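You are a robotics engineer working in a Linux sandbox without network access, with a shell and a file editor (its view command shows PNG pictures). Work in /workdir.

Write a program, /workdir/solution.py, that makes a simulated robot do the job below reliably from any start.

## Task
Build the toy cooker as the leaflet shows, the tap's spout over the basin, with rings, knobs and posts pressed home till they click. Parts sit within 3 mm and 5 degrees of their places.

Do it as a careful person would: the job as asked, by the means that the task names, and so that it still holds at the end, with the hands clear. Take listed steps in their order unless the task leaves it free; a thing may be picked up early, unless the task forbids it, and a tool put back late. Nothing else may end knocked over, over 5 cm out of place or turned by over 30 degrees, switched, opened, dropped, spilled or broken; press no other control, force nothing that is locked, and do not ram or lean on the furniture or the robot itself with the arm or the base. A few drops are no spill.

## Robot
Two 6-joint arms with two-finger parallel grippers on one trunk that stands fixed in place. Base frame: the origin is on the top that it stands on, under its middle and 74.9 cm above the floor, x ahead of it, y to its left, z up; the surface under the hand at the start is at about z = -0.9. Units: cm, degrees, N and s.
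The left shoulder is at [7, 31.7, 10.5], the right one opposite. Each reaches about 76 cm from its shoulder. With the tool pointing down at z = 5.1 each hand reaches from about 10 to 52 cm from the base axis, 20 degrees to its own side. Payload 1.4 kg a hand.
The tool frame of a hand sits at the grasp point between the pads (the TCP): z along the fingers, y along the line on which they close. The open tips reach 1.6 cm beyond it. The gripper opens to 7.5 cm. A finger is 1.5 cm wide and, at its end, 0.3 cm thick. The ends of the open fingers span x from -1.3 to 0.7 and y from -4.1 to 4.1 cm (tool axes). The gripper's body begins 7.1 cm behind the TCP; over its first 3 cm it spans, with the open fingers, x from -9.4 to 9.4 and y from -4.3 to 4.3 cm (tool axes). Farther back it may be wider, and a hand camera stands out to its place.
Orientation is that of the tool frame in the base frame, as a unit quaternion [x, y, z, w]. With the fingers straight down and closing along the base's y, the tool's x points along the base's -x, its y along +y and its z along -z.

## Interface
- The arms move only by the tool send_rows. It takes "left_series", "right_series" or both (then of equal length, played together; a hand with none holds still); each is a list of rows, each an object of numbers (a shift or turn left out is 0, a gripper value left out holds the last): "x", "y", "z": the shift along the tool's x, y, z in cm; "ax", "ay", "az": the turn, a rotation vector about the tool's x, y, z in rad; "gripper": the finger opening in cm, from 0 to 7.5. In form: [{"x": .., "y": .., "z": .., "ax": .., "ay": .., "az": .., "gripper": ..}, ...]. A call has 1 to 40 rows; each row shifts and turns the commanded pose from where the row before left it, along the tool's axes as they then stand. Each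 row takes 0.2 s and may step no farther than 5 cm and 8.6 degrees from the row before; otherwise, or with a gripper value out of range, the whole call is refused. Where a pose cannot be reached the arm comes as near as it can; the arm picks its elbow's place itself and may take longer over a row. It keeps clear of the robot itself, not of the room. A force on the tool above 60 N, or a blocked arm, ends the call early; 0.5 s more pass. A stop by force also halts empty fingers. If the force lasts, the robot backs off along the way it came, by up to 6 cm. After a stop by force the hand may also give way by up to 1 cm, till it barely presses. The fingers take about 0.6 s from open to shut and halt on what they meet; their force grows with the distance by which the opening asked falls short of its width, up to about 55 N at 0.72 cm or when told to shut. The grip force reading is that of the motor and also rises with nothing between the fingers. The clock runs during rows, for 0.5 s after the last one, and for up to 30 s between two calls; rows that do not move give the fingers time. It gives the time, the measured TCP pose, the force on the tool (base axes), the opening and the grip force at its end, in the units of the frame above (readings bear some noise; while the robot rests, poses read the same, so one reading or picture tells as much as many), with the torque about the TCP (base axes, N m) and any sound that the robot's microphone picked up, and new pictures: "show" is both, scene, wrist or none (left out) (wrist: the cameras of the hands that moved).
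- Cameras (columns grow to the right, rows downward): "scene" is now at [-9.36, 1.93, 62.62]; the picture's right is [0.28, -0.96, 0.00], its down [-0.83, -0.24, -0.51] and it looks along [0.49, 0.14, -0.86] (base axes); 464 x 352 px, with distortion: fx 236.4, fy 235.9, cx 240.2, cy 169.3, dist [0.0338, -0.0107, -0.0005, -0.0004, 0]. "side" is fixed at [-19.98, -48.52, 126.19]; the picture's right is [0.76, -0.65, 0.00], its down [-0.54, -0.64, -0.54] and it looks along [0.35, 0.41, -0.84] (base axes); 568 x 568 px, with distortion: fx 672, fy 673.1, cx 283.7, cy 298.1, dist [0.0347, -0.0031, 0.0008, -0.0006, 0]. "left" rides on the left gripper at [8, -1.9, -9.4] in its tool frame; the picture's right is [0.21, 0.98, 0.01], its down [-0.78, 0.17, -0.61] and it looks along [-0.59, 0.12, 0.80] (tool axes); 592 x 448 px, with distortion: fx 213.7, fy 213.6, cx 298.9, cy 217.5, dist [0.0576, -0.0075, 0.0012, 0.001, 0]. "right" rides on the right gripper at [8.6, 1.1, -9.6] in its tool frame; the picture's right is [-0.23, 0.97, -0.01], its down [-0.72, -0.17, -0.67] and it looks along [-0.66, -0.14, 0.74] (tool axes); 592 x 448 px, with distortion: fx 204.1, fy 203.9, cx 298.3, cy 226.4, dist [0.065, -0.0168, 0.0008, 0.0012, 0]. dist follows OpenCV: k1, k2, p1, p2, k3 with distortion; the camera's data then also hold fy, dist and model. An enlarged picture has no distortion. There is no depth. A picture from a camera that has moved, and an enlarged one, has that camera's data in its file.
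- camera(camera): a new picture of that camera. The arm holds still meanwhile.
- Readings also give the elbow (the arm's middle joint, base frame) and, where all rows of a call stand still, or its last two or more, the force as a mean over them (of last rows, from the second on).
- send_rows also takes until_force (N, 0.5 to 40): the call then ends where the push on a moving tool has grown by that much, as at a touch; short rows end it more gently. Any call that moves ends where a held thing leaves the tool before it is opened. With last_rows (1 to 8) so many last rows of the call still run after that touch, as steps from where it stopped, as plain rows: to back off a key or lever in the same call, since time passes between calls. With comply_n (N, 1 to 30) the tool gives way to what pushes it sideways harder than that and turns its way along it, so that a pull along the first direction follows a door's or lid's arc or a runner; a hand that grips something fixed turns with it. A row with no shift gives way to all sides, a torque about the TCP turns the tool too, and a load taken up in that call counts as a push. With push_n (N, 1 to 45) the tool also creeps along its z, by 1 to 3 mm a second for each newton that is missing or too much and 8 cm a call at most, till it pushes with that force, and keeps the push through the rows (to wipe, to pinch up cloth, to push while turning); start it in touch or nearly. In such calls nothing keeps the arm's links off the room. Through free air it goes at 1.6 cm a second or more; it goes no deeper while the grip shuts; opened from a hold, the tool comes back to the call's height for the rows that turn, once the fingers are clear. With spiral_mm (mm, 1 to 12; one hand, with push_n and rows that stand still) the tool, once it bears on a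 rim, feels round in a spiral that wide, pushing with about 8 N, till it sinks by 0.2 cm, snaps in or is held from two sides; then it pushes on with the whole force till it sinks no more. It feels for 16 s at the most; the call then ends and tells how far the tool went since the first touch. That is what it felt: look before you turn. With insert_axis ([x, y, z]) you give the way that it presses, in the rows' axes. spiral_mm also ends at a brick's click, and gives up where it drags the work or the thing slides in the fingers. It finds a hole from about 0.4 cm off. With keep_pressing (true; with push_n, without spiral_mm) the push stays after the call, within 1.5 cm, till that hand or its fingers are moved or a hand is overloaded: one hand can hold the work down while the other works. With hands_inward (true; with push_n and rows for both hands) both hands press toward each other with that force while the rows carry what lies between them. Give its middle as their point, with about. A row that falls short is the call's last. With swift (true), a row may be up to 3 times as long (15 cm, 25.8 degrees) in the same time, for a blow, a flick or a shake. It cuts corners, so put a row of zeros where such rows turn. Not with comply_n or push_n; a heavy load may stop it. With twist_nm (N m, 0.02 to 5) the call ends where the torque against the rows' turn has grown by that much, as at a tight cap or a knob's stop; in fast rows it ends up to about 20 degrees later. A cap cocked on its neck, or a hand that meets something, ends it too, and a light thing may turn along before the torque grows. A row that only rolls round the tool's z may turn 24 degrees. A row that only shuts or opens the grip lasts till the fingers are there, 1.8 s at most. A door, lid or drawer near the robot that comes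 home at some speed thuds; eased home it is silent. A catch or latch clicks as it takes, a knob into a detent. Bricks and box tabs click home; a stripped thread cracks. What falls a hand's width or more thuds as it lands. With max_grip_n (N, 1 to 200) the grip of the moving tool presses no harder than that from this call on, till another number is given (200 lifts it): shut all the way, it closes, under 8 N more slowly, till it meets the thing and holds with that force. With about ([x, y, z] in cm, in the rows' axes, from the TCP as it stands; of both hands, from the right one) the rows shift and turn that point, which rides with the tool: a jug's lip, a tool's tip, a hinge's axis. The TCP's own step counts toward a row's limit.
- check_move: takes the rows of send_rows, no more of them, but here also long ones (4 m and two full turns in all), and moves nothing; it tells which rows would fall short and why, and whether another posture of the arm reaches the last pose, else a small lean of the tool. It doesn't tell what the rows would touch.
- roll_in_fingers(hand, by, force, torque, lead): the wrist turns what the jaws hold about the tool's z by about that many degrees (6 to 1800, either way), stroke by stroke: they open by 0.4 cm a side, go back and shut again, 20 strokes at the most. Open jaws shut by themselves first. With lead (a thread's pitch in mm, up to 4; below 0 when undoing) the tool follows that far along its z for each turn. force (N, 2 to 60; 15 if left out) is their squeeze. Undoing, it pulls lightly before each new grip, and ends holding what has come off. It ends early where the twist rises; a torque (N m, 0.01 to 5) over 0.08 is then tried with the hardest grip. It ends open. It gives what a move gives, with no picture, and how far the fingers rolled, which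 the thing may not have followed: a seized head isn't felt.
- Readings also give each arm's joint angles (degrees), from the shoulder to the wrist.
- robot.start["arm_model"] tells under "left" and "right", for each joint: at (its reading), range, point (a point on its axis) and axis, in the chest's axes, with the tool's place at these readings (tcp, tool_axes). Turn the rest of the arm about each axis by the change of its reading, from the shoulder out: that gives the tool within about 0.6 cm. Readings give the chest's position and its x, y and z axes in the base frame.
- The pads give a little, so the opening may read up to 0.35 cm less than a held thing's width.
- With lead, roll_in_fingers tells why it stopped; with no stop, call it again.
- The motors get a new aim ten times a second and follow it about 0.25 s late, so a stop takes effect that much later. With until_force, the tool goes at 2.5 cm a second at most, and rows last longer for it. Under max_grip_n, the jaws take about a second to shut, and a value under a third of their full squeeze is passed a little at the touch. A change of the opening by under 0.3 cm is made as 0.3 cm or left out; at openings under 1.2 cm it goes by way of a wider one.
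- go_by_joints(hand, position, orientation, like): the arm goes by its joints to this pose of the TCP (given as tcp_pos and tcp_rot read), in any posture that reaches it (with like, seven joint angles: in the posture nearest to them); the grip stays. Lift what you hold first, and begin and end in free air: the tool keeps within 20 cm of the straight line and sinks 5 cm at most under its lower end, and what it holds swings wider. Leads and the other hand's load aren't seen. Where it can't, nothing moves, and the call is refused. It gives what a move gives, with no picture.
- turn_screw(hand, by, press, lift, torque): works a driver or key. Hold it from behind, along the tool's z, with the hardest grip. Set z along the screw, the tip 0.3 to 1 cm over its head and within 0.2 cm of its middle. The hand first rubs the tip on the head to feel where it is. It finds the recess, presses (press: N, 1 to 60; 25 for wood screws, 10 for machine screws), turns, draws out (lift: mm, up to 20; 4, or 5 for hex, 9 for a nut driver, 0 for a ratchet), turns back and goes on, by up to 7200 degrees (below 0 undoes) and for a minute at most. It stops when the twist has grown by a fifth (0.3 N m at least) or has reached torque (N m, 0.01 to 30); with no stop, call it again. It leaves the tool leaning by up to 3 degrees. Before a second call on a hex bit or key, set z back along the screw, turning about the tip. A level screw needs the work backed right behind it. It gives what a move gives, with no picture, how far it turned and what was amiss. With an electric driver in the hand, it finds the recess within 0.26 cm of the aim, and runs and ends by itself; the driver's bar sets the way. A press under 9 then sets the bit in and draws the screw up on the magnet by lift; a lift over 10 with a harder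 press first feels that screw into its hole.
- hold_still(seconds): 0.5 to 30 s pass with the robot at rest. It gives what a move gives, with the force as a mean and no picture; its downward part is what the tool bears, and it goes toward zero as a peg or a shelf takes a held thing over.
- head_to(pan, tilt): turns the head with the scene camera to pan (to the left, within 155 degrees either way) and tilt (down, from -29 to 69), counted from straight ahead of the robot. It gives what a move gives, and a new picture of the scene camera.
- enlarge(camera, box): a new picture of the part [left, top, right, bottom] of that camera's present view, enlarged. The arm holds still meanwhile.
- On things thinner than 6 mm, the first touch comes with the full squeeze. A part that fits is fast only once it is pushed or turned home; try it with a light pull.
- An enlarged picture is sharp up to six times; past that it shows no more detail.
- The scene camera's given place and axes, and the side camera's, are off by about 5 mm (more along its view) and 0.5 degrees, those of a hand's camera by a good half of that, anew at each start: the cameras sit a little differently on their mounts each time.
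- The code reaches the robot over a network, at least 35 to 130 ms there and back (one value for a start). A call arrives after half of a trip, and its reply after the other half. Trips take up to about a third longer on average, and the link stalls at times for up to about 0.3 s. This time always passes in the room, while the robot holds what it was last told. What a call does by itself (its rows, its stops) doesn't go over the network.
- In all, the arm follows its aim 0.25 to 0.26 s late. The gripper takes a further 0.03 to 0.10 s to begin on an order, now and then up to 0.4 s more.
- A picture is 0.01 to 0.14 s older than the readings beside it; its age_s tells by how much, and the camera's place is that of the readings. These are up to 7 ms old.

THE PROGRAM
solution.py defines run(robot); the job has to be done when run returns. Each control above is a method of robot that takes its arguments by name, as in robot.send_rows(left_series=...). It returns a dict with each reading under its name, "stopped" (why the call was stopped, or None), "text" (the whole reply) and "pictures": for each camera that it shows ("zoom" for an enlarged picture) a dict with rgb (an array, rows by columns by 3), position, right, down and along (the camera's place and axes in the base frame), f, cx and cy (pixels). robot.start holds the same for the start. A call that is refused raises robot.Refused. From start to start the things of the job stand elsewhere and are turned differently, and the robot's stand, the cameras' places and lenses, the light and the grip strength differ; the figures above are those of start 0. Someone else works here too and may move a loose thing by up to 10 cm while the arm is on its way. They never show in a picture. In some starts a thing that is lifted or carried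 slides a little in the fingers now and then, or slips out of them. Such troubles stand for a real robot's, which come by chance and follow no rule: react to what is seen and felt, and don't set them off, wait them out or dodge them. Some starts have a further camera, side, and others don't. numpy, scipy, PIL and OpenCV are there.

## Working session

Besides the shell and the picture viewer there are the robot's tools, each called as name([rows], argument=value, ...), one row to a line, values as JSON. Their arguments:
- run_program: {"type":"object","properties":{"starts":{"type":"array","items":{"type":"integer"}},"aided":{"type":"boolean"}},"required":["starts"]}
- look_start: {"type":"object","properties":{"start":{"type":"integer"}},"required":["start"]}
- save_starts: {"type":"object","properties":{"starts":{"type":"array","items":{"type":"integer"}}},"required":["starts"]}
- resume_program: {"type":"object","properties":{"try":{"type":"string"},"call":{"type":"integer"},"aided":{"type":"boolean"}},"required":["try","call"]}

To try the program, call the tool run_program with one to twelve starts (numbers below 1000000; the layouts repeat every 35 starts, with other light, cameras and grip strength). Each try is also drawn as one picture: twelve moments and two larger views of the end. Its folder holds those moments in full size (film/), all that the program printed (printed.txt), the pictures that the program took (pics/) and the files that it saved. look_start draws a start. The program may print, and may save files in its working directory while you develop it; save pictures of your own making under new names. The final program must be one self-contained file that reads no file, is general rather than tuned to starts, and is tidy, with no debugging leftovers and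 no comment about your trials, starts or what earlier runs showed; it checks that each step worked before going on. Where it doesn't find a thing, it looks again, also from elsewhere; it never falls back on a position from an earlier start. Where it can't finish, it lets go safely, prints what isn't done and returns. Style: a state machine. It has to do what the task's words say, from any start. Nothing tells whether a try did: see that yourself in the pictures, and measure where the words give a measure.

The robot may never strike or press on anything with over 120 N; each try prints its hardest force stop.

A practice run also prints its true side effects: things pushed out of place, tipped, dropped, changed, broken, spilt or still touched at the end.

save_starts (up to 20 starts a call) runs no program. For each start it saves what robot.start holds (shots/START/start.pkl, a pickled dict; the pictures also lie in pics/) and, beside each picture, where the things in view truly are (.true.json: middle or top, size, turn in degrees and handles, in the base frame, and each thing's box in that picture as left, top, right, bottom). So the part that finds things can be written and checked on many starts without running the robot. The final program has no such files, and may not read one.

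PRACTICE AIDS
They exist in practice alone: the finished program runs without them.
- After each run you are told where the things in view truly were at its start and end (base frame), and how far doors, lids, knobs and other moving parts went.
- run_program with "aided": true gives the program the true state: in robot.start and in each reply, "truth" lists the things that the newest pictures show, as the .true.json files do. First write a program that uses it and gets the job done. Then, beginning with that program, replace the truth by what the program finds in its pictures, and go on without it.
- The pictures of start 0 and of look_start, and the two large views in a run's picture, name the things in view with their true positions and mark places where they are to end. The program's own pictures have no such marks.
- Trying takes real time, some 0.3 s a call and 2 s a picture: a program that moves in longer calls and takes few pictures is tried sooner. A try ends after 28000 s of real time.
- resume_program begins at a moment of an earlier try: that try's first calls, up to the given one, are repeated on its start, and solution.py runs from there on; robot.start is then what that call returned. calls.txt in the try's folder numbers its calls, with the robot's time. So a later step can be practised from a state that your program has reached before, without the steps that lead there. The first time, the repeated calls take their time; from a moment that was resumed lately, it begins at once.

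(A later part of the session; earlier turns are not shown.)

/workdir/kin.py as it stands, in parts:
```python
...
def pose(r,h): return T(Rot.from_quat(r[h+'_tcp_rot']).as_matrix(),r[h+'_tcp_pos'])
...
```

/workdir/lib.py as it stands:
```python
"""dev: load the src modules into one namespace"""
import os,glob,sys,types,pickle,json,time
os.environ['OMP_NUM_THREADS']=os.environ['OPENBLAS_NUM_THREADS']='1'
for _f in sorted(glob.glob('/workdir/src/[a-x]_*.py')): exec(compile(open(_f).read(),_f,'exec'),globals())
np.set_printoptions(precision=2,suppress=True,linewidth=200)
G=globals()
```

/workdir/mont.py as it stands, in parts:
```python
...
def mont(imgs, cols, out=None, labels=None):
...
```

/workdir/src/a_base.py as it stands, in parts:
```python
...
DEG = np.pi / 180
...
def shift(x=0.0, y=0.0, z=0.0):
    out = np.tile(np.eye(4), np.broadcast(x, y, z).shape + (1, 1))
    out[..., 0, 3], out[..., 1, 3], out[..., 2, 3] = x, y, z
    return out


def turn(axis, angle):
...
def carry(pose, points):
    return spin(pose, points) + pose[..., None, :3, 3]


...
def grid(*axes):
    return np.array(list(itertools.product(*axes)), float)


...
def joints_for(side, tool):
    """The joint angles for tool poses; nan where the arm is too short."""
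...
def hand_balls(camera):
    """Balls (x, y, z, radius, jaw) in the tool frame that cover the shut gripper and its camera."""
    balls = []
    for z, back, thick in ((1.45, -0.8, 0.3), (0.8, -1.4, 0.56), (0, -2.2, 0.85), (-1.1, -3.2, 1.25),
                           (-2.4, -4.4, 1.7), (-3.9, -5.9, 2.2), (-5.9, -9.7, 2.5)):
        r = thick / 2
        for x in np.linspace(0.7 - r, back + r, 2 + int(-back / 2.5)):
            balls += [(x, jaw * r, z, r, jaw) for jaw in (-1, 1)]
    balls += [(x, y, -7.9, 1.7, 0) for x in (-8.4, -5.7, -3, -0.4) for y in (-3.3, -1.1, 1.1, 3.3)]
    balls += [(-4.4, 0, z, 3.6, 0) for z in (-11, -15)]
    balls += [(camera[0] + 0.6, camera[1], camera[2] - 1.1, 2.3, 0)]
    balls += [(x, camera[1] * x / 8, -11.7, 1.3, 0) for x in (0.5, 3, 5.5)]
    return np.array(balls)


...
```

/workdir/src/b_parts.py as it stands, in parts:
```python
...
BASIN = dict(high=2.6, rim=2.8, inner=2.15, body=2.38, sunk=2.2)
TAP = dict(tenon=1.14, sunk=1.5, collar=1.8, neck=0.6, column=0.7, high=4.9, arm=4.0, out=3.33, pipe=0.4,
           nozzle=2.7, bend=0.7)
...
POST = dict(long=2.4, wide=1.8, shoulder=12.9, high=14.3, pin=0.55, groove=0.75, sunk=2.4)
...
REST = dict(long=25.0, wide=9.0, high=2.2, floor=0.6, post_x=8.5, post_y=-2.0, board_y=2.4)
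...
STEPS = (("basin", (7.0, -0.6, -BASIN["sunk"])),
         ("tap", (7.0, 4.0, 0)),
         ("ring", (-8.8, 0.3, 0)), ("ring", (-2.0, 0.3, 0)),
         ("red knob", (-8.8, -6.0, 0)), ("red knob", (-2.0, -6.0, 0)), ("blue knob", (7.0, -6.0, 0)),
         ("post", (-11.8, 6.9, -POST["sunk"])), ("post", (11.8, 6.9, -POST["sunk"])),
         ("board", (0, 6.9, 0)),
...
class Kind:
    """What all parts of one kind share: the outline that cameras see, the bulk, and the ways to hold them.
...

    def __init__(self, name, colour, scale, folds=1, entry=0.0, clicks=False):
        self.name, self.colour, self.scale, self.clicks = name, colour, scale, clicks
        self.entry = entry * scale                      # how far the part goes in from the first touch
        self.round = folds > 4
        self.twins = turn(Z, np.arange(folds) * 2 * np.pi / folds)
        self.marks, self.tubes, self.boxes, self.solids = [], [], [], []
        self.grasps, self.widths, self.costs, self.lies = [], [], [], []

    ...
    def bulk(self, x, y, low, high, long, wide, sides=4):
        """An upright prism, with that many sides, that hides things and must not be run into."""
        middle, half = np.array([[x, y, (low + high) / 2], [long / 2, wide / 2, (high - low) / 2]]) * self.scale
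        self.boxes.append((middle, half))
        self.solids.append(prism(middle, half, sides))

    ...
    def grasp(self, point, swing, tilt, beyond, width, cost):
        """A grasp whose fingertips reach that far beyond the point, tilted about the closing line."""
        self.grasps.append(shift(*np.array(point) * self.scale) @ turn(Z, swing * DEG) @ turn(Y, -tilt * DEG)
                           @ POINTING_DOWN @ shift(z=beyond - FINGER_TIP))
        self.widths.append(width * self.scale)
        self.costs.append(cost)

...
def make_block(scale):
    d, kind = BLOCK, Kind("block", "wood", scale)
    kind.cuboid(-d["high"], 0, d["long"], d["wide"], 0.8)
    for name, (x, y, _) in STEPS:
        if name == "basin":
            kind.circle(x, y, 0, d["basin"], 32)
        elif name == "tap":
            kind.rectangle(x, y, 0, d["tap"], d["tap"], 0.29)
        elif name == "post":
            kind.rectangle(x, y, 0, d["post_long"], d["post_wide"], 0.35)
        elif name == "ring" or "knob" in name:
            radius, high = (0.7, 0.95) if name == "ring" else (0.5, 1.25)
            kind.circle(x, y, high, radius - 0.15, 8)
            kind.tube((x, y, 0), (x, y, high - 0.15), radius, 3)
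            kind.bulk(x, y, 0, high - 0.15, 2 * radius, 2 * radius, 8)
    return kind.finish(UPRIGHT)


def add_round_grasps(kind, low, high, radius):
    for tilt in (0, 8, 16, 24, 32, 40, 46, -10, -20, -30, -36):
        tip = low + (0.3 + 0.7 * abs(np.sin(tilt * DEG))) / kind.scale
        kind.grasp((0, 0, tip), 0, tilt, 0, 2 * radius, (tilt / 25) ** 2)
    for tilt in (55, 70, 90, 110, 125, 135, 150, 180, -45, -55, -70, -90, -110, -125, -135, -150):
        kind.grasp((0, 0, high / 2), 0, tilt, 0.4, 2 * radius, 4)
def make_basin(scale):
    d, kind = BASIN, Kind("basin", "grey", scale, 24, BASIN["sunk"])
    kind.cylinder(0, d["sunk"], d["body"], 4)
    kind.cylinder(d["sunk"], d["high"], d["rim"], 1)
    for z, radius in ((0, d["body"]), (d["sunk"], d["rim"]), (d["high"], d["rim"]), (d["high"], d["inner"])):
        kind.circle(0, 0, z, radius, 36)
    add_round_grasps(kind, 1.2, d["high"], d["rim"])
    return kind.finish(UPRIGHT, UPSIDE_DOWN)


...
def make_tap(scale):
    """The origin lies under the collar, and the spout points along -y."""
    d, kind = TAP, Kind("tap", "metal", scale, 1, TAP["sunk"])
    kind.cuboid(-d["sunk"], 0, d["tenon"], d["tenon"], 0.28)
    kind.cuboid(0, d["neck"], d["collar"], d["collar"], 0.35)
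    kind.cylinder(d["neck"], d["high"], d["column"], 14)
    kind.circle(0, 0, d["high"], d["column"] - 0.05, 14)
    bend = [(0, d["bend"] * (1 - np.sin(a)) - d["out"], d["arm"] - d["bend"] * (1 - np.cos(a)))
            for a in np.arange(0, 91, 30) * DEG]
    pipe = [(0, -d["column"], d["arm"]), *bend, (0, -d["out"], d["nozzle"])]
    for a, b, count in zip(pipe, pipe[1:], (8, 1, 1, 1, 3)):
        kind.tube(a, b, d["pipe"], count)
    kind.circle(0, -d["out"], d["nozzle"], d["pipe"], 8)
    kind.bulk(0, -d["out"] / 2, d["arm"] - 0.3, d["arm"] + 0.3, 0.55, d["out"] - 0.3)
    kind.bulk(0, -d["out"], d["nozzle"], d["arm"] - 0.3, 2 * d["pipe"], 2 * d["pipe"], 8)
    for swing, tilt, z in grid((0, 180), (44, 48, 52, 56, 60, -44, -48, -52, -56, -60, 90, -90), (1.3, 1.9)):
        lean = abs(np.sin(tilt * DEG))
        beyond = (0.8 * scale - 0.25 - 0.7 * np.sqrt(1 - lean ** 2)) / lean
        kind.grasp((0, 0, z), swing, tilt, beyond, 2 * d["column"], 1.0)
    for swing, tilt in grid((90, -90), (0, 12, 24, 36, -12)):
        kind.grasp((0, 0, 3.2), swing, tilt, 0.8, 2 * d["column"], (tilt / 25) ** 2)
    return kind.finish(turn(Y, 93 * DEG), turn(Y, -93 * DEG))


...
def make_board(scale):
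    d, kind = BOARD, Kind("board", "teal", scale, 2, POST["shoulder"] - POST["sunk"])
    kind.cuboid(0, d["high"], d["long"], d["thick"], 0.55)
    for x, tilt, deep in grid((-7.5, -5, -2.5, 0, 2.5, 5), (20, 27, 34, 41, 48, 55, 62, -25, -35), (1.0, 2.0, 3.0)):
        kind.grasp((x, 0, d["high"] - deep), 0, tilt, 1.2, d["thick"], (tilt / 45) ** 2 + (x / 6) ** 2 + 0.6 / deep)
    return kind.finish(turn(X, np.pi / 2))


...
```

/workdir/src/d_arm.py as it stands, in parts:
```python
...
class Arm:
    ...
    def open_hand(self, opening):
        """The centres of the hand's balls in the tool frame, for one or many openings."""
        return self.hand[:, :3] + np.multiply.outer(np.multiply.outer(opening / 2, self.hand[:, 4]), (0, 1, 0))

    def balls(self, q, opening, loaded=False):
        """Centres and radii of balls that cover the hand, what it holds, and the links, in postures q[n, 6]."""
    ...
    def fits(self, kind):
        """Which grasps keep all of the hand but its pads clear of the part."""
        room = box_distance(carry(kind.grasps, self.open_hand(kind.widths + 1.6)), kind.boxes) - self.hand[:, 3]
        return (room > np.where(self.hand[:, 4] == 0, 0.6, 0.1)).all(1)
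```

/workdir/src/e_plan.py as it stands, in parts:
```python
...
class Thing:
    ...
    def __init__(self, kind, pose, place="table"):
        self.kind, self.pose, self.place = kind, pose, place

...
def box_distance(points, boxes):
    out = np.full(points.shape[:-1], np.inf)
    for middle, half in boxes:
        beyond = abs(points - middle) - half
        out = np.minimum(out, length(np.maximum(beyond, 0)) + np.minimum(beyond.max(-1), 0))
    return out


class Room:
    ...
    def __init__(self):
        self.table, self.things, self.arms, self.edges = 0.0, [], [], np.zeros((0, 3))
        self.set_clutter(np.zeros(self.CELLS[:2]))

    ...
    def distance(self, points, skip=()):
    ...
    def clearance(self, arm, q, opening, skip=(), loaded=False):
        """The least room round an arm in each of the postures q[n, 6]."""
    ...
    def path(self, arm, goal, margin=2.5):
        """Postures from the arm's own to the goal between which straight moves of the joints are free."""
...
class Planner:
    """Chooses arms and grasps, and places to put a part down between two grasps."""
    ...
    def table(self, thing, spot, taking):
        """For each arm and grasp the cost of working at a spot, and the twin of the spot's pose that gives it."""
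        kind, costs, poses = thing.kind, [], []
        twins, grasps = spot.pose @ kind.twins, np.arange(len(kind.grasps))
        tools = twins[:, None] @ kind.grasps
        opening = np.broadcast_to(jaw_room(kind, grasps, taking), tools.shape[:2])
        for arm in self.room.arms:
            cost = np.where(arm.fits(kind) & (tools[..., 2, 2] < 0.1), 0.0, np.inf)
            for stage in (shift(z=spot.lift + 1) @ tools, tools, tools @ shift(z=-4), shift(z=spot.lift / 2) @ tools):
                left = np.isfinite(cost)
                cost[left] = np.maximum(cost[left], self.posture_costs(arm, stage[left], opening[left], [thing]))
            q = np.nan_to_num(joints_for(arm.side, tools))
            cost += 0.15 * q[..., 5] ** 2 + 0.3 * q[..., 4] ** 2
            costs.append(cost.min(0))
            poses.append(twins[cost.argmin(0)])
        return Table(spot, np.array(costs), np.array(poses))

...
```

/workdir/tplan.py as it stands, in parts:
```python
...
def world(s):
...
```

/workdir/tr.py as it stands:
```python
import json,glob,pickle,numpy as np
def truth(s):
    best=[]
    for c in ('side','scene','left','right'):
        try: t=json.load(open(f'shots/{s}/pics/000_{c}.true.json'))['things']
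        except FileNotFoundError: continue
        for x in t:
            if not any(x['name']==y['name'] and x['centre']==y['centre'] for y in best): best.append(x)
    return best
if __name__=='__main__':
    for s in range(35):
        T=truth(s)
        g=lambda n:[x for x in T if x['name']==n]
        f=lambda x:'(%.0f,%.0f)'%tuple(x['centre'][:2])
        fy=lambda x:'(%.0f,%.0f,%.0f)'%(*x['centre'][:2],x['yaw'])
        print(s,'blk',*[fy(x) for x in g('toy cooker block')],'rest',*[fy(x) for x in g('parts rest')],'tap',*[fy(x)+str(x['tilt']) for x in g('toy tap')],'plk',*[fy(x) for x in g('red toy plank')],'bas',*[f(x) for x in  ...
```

```bash
cd /workdir
python3 - <<'E'
import re
s=open('src/b_parts.py').read()
s=s.replace("def __init__(self, name, colour, scale, folds=1, entry=0.0, clicks=False):","def __init__(self, name, colour, scale, folds=1, entry=0.0, drop=0.0, clicks=False):")
s=s.replace("        self.round = folds > 4\n","        self.drop = drop * scale                        # how far above its seat it may be let go\n        self.round = folds > 4\n")
s=s.replace('Kind("basin", "grey", scale, 24, BASIN["sunk"])','Kind("basin", "grey", scale, 24, BASIN["sunk"], 1.0)')
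s=s.replace('Kind("tap", "metal", scale, 1, TAP["sunk"])','Kind("tap", "metal", scale, 1, TAP["sunk"], 0.3)')
s=s.replace('Kind("board", "teal", scale, 2, POST["shoulder"] - POST["sunk"])','Kind("board", "teal", scale, 2, POST["shoulder"] - POST["sunk"], 1.5)')
a=s.index("    for swing, tilt, z in grid((0, 180), (44"); b=s.index("    for swing, tilt in grid((90, -90), (0, 12")
s=s[:a]+'''    span = d["column"] + d["out"] + d["pipe"]
    for swing, tilt in grid((0, 180), (45, 50, 55, 60, 66, 72, 90, -44, -48, -52, -56, -61, -67, -90)):
        lean = abs(np.sin(tilt * DEG))
        beyond = (0.75 * scale - 0.25 - 0.7 * np.sqrt(1 - lean ** 2)) / lean
        kind.grasp((0, d["column"] - span / 2, 2.9), swing, tilt, beyond, span, 1.0)
'''+s[b:]
s=s.replace('''            kind.bulk(x, y, 0, high - 0.15, 2 * radius, 2 * radius, 8)
''','''            kind.bulk(x, y, 0, high - 0.15, 2 * radius, 2 * radius, 8)
    x, y, _ = STEPS[0][1]
    for toward, wall, cost in ((0, d["long"] / 2 - x, 0), (-90, d["wide"] / 2 + y, 1.5)):
        width = wall - 0.8 * d["basin"]                 # one finger in the basin's hole, the other outside
        for swing, tilt in grid((toward + 90, toward - 90), (0, 12, 24, 36, -12)):
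            tips = np.array([x, y, -1.5]) + carry(turn(Z, toward * DEG), np.array([[wall - width / 2, 0, 0]]))[0]
            tips += (0.022 * tilt - 0.6) * turn(Z, swing * DEG)[:3, 0]
            kind.grasp(tips, swing, tilt, 0, width, cost + (tilt / 25) ** 2)
''')
open('src/b_parts.py','w').write(s)
s=open('src/a_base.py').read()
s=s.replace("camera[2] - 1.1, 2.3, 0)]","camera[2] - 1.0, 1.9, 0)]").replace("for z in (-11, -15)]","for z in (-11, -15)]")
open('src/a_base.py','w').write(s)
s=open('src/e_plan.py').read()
s=s.replace("for stage in (shift(z=spot.lift + 1) @ tools, tools, tools @ shift(z=-4), shift(z=spot.lift / 2) @ tools):",
"for stage in (shift(z=spot.lift + 1) @ tools, low, low @ shift(z=-4), shift(z=spot.lift / 2) @ low):")
s=s.replace("        tools = twins[:, None] @ kind.grasps\n","        tools = twins[:, None] @ kind.grasps\n        low = shift(z=kind.drop * (spot.place == \"home\")) @ tools\n")
open('src/e_plan.py','w').write(s)
E
python3 tplan.py
```

```text
0 L3/24    **tap    L3/7     L3/7     L2/7     L2/7     Rt7/10   L1/10    L1/19    **board  R8/45    4.2s
1 L1/0     **tap    L3/7     L3/0     L2/0     L2/0     L2/7     L4/40    **post   **board  **plank  1.2s
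2 R2/15    **tap    L3/15    R4/24    L2/7     L2/7     R2/7     L2/40    **post   **board  Rt12/0   1.7s
3 R1/7     Rt15/55  R3/7     R3/7     R2/7     R3/0     R2/7     L1/10    L2/30    L2/41    R3/38    2.0s
4 L3/32    **tap    L3/15    L3/15    L2/0     L4/32    R2/15    L1/10    L1/19    **board  Rt11/17  1.7s
5 R1/0     **tap    R3/7     R3/24    R2/0     R2/0     R2/7     L1/19    L4/40    L2/34    R2/24    1.6s
6 R1/0     **tap    R3/7     R3/0     R2/7     L2/7     R2/7     L1/19    L4/48    R3/55    R5/38    1.5s
7 L2/15    Lt10/67  L3/7     L5/40    L2/0     L2/0     L2/0     L1/19    L3/40    **board  **plank  2.0s
8 R4/40    **tap    L3/7     R3/24    L2/0     L2/15    L2/15    L0/10    L2/10    L3/34    R3/38    1.4s
9 L1/7     **tap    L3/7     L3/7     L2/0     L5/40    L2/7     L1/10    L1/19    **board  R5/45    2.0s
10 L2/15    **tap    L3/7     L4/32    R2/15    R4/32    R3/10    L1/19    L2/40    **board  Rt8/10   2.3s
11 R2/24    Lt10/90  L3/24    R4/32    L3/24    L2/0     L3/0     L2/40    L2/10    L3/34    L3/31    1.7s
12 R1/7     **tap    R3/7     R3/7     R2/0     R2/0     R3/24    L1/30    L1/10    L2/34    R2/17    1.4s
13 L2/24    **tap    R3/7     R3/7     R2/7     R2/7     R2/15    L1/10    L1/10    **board  R4/38    2.0s
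14 R3/32    **tap    R3/7     L3/15    R2/0     R2/15    L3/15    L1/10    L1/10    **board  R4/45    1.5s
15 L1/7     **tap    L3/7     R4/32    L2/7     R3/24    R3/24    L1/10    L2/30    **board  R5/45    1.4s
16 L2/15    **tap    L3/7     L3/0     R2/7     R5/40    R3/24    L1/19    L1/30    L1/27    Rt13/0   1.6s
17 R2/24    Rt14/89  R3/15    R4/24    R2/10    R3/10    R2/7     R1/19    R2/19    R1/27    R2/24    1.7s
18 L1/7     **tap    L3/7     L3/15    L2/7     L3/24    L2/0     L1/19    L1/19    **board  **plank  1.3s
19 L1/7     Lt10/67  L3/7     L5/40    L3/24    L4/32    L2/7     L1/10    L1/19    **board  **plank  3.5s
20 R3/19    **tap    R3/7     R3/0     R2/0     R2/0     R2/0     R1/19    L2/30    **board  **plank  1.6s
21 R2/10    Ls7/51   L3/7     R3/7     L2/7     R2/15    R2/7     L1/10    L1/19    L2/27    R5/45    1.9s
22 R3/24    **tap    L3/7     R3/10    L2/0     R2/7     R2/7     L1/10    L2/30    L2/27    R4/38    1.5s
23 R2/15    Lt10/89  L3/7     L3/24    L2/7     R4/32    R3/15    L3/48    L2/30    **board  R4/38    3.9s
24 R1/0     **tap    R3/7     **ring   R4/32    R6/40    R2/0     L1/30    **post   L3/48    **plank  2.4s
25 R2/10    Rt10/89  R3/7     R3/0     R2/0     R2/0     R2/7     L1/10    L2/30    L2/27    R2/24    2.2s
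26 R1/7     **tap    R3/7     R3/7     R2/0     R2/0     R2/0     L1/19    L3/48    L2/41    **plank  2.1s
27 L3/32    Lt13/67  L3/7     R5/40    L2/7     L2/0     L2/0     L1/19    L1/19    L1/27    L3/38    2.1s
28 R3/32    **tap    R3/7     R3/7     R2/7     R2/7     R2/15    L1/10    L2/40    **board  R5/45    1.4s
29 L2/15    Lt10/89  L3/7     L4/32    L2/15    L3/24    R2/7     L1/19    L2/40    **board  R6/45    2.0s
30 L1/7     **tap    L3/7     L3/7     L2/7     L2/7     L2/0     L3/48    L2/40    **board  **plank  1.4s
31 R2/15    Lt17/66  L3/7     R4/32    R2/0     R3/24    R3/15    L1/19    L2/19    L1/27    R2/24    2.1s
32 R1/0     **tap    R3/7     R3/0     R2/7     R2/0     R2/0     R2/40    L2/19    R2/48    R2/24    1.5s
33 R1/7     Lt10/90  L3/15    L3/0     L2/15    R2/15    L2/7     L1/19    L2/30    **board  Rt9/10   2.1s
34 R3/24    **tap    L3/7     L4/24    L2/0     L2/0     L2/7     L1/19    L3/48    L1/34    L2/17    1.5s
```

```bash
cd /workdir && python3 tdiag.py tap 5 12 15 | grep -v "h[0-9]"; python3 - <<'E'
from tplan import *
room,K,sc=world(12); k=K['tap']; arm=room.arms[0]; room.things=[]; room.table=0
print(arm.fits(k).astype(int))
for li,lie in enumerate(k.lies):
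  for g in range(14):
    M=lie@k.grasps[g]; c=carry(M,arm.open_hand(6.5))[:,2]-arm.hand[:,3]
    if M[2,2]<0 and li==0 or (M[2,2]<0 and g<1): print(li,g,'tilt',np.degrees(np.arccos(-M[2,2])).round(),'camdown',M[2,0]<0,'tips',c[:4].min().round(2),'rest',c[4:].min().round(2),c[4:].argmin()+4)
  for g in range(14,28):
    M=lie@k.grasps[g]; c=carry(M,arm.open_hand(6.5))[:,2]-arm.hand[:,3]
    if M[2,2]<0 and li==0: print(li,g,'tilt',np.degrees(np.arccos(-M[2,2])).round(),'camdown',M[2,0]<0,'tips',c[:4].min().round(2),'rest',c[4:].min().round(2),c[4:].argmin()+4)
E
```

```text
start 5 fits 38 38 B [20.3 -5.2] -89.0
   src left ik 7 ik&fit 7 ok []
   src right ik 0 ik&fit 0 ok []
   goal left ik 10 ik&fit 10 ok [ 0  1 30 31 37]
   goal right ik 17 ik&fit 17 ok [ 7  8  9 14 15 16 17 18 28 29 30 31]
start 12 fits 38 38 B [30.3 -4.2] 79.0
   src left ik 23 ik&fit 23 ok []
   src right ik 0 ik&fit 0 ok []
   goal left ik 17 ik&fit 17 ok [14 15 16 17 18 19 33 34 35 36]
   goal right ik 13 ik&fit 13 ok [ 0  1  2 28 32 34 35 36]
start 15 fits 38 38 B [30.4 15.6] -96.0
   src left ik 12 ik&fit 12 ok []
   src right ik 0 ik&fit 0 ok []
   goal left ik 16 ik&fit 16 ok [ 0  1 21 22 28 29 30 31]
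   goal right ik 10 ik&fit 10 ok [14 15 16 17 18 19 30 31 37]
[1 1 1 1 1 1 1 1 1 1 1 1 1 1 1 1 1 1 1 1 1 1 1 1 1 1 1 1 1 1 1 1 1 1 1 1 1 1]
0 0 tilt 48.0 camdown False tips 0.26 rest -1.71 40
0 1 tilt 43.0 camdown False tips 0.27 rest -0.77 40
0 2 tilt 38.0 camdown False tips 0.28 rest 0.17 40
0 3 tilt 33.0 camdown False tips 0.28 rest 0.44 6
0 4 tilt 27.0 camdown False tips 0.28 rest 0.52 6
0 5 tilt 21.0 camdown False tips 0.28 rest 0.59 6
0 6 tilt 3.0 camdown False tips 0.27 rest 0.76 6
0 21 tilt 49.0 camdown True tips 0.34 rest 0.29 60
0 22 tilt 45.0 camdown True tips 0.34 rest 0.76 4
0 23 tilt 41.0 camdown True tips 0.34 rest 0.78 4
0 24 tilt 37.0 camdown True tips 0.34 rest 0.8 4
0 25 tilt 32.0 camdown True tips 0.33 rest 0.82 4
0 26 tilt 26.0 camdown True tips 0.33 rest 0.84 4
0 27 tilt 3.0 camdown True tips 0.27 rest 0.8 4
```

```bash
cd /workdir && cat > /tmp/d.py <<'E'
import sys; sys.path.insert(0,'/workdir')
from tplan import *
for s in (5,12,15,0,6):
  room,K,sc=world(s); k=K['tap']; arm=room.arms[0]; t=[t for t in room.things if t.kind is k][0]; pl=Planner(room)
  for g in (6,13,20,27):
    M=t.pose@k.grasps[g]
    if M[2,2]>0: continue
    for st in (M,M@shift(z=-4)):
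        q=joints_for('left',st[None]); c,r=arm.balls(q,6.8); d=room.distance(c,[t])-r; d[:,:4]+=.45
        print(s,g,np.degrees(q[0]).round(),'clr',room.clearance(arm,q,6.8,[t]),'things',d.min().round(2),d.argmin(),'base',(box_distance(c[:,:66],ROBOT_BOXES[:4])-r[:66]).min().round(2))
E
python3 /tmp/d.py
```

```text
5 13 [-32.  30.  92.  59.  -3.  97.] clr [0.16] things 0.16 60 base 24.03
5 13 [-32.  28.  85.  68.  -3.  97.] clr [0.03] things 0.03 60 base 25.28
5 20 [-20.  34.  85.  61.  -3. -71.] clr [-5.] things -5.0 65 base 27.01
5 20 [-20.  32.  79.  70.  -3. -71.] clr [-5.] things -5.0 65 base 27.58
12 6 [  -1.  -48.  160.   67.   -3. -120.] clr [-4.47] things 0.72 2 base -4.47
12 6 [   0.  -49.  151.   77.   -3. -119.] clr [-4.57] things 4.0 71 base -4.57
12 27 [-34. -27. 151.  53.  -1.  27.] clr [-2.9] things 0.72 0 base -2.9
12 27 [-33. -30. 143.  64.  -1.  28.] clr [-0.97] things 4.0 71 base -0.97
15 13 [ 57. -18. 146.  52.  -3.  68.] clr [-0.02] things 0.73 0 base -0.02
15 13 [ 58. -22. 138.  63.  -3.  69.] clr [1.8] things 4.0 71 base 1.8
15 20 [ 88. -20. 148.  53.  -3. -81.] clr [0.03] things 0.72 2 base 0.03
15 20 [ 89. -24. 140.  64.  -3. -80.] clr [1.81] things 4.0 71 base 1.81
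0 6 [ 28.   1. 131.  50.   1.  16.] clr [0.72] things 0.72 2 base 2.39
0 6 [ 28.  -2. 125.  60.   1.  16.] clr [2.95] things 4.0 71 base 2.95
0 27 [  37.  -19.  147.   55.    1. -155.] clr [0.72] things 0.72 0 base 2.53
0 27 [  37.  -22.  139.   66.    1. -155.] clr [2.74] things 4.0 71 base 2.74
6 6 [-28.  39.  78.  66.   0.   3.] clr [-0.19] things -0.19 26 base 20.83
6 6 [-28.  38.  71.  74.   0.   3.] clr [0.73] things 0.73 16 base 21.13
6 27 [ -27.   20.  106.   56.    0. -176.] clr [-1.07] things -1.07 28 base 20.03
6 27 [ -27.   18.  100.   65.    0. -176.] clr [-1.06] things -1.06 28 base 21.22
```

```bash
cd /workdir && python3 - <<'E'
from tr import *
for n in ('leaflet','pencil case','ball of twine','parts rest'):
    v=[(t['size'],[b for b in truth(s) if 'block' in b['name']][0]['size'][0]/27) for s in range(35) for t in truth(s) if t['name']==n]
    a=np.array([x[0] for x in v]); sc=np.array([x[1] for x in v]); print(n,a.min(0),a.max(0),(a/a[:,:1]).mean(0).round(3),(a/a[:,:1]).std(0).round(3),np.corrcoef(a[:,0],sc)[0,1].round(2))
out=[]
for s in range(35):
    T=truth(s); r=[t for t in T if t['name']=='parts rest'][0]; sc=r['size'][0]/25; c,si=np.cos(np.radians(r['yaw'])),np.sin(np.radians(r['yaw']))
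    for t in T:
        if t['name'] in('grooved post','tiled back board') and t['tilt']==0:
            d=(np.array(t['centre'][:2])-r['centre'][:2])/sc; out.append((t['name'][0]=='g',abs(c*d[0]+si*d[1]),-si*d[0]+c*d[1],(t['foot_top_z'][0]-r['foot_top_z'][0])/sc,(t['foot_top_z'][1]-t['foot_top_z'][0])/sc,(t['yaw']-r['yaw']+90)%180-90))
o=np.array(out)
for k in(0,1): print(o[o[:,0]==k].mean(0).round(2),o[o[:,0]==k].std(0).round(2))
print([ (t['centre'],t['foot_top_z'],t['yaw']) for t in truth(8) if 'tap' in t['name'] or 'rest' in t['name']])
E
cat > /tmp/c.py <<'E'
import sys; sys.path.insert(0,'/workdir')
from tr import *; import cv2; from mont import mont
ims=[]
for s,n in ((8,'toy tap'),(12,'toy tap'),(6,'toy tap')):
  for c in ('side','scene'):
    t=[x for x in json.load(open(f'shots/{s}/pics/000_{c}.true.json'))['things'] if x['name']==n and 'box' in x]
    if not t: continue
    l,tp,r,b=t[0]['box']; im=cv2.imread(f'shots/{s}/pics/000_{c}.png')[max(tp-45,0):b+45,max(l-45,0):r+45]
    ims.append(cv2.resize(im,None,fx=420/max(im.shape),fy=420/max(im.shape),interpolation=cv2.INTER_CUBIC))
mont(ims,3,'v/a.png')
E
python3 /tmp/c.py
```

```text
leaflet [38.8 17.8 24.5] [45.1 20.7 28.5] [1.    0.459 0.632] [0.    0.001 0.001] -0.13
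pencil case [19.1  5.8  5.6] [22.2  6.7  6.5] [1.    0.304 0.294] [0.    0.001 0.001] 0.04
ball of twine [6.9 6.9 6.6] [7.9 7.9 7.6] [1.    1.    0.958] [0.    0.    0.004] -0.01
parts rest [23.2  8.4  2. ] [27.1  9.7  2.4] [1.    0.36  0.088] [0.    0.001 0.001] 1.0
[ 0.    0.03  2.4   0.6  10.39  0.  ] [0.   0.02 0.05 0.03 0.04 0.  ]
[ 1.    8.5  -2.2   0.6  14.29 -0.17] [0.   0.04 0.06 0.03 0.04 1.19]
[([38.7, 44.3, 0.8], [-3.1, 4.6], 71.0), ([27.2, 45.9, 0.6], [-0.5, 1.8], -126.0)]
```

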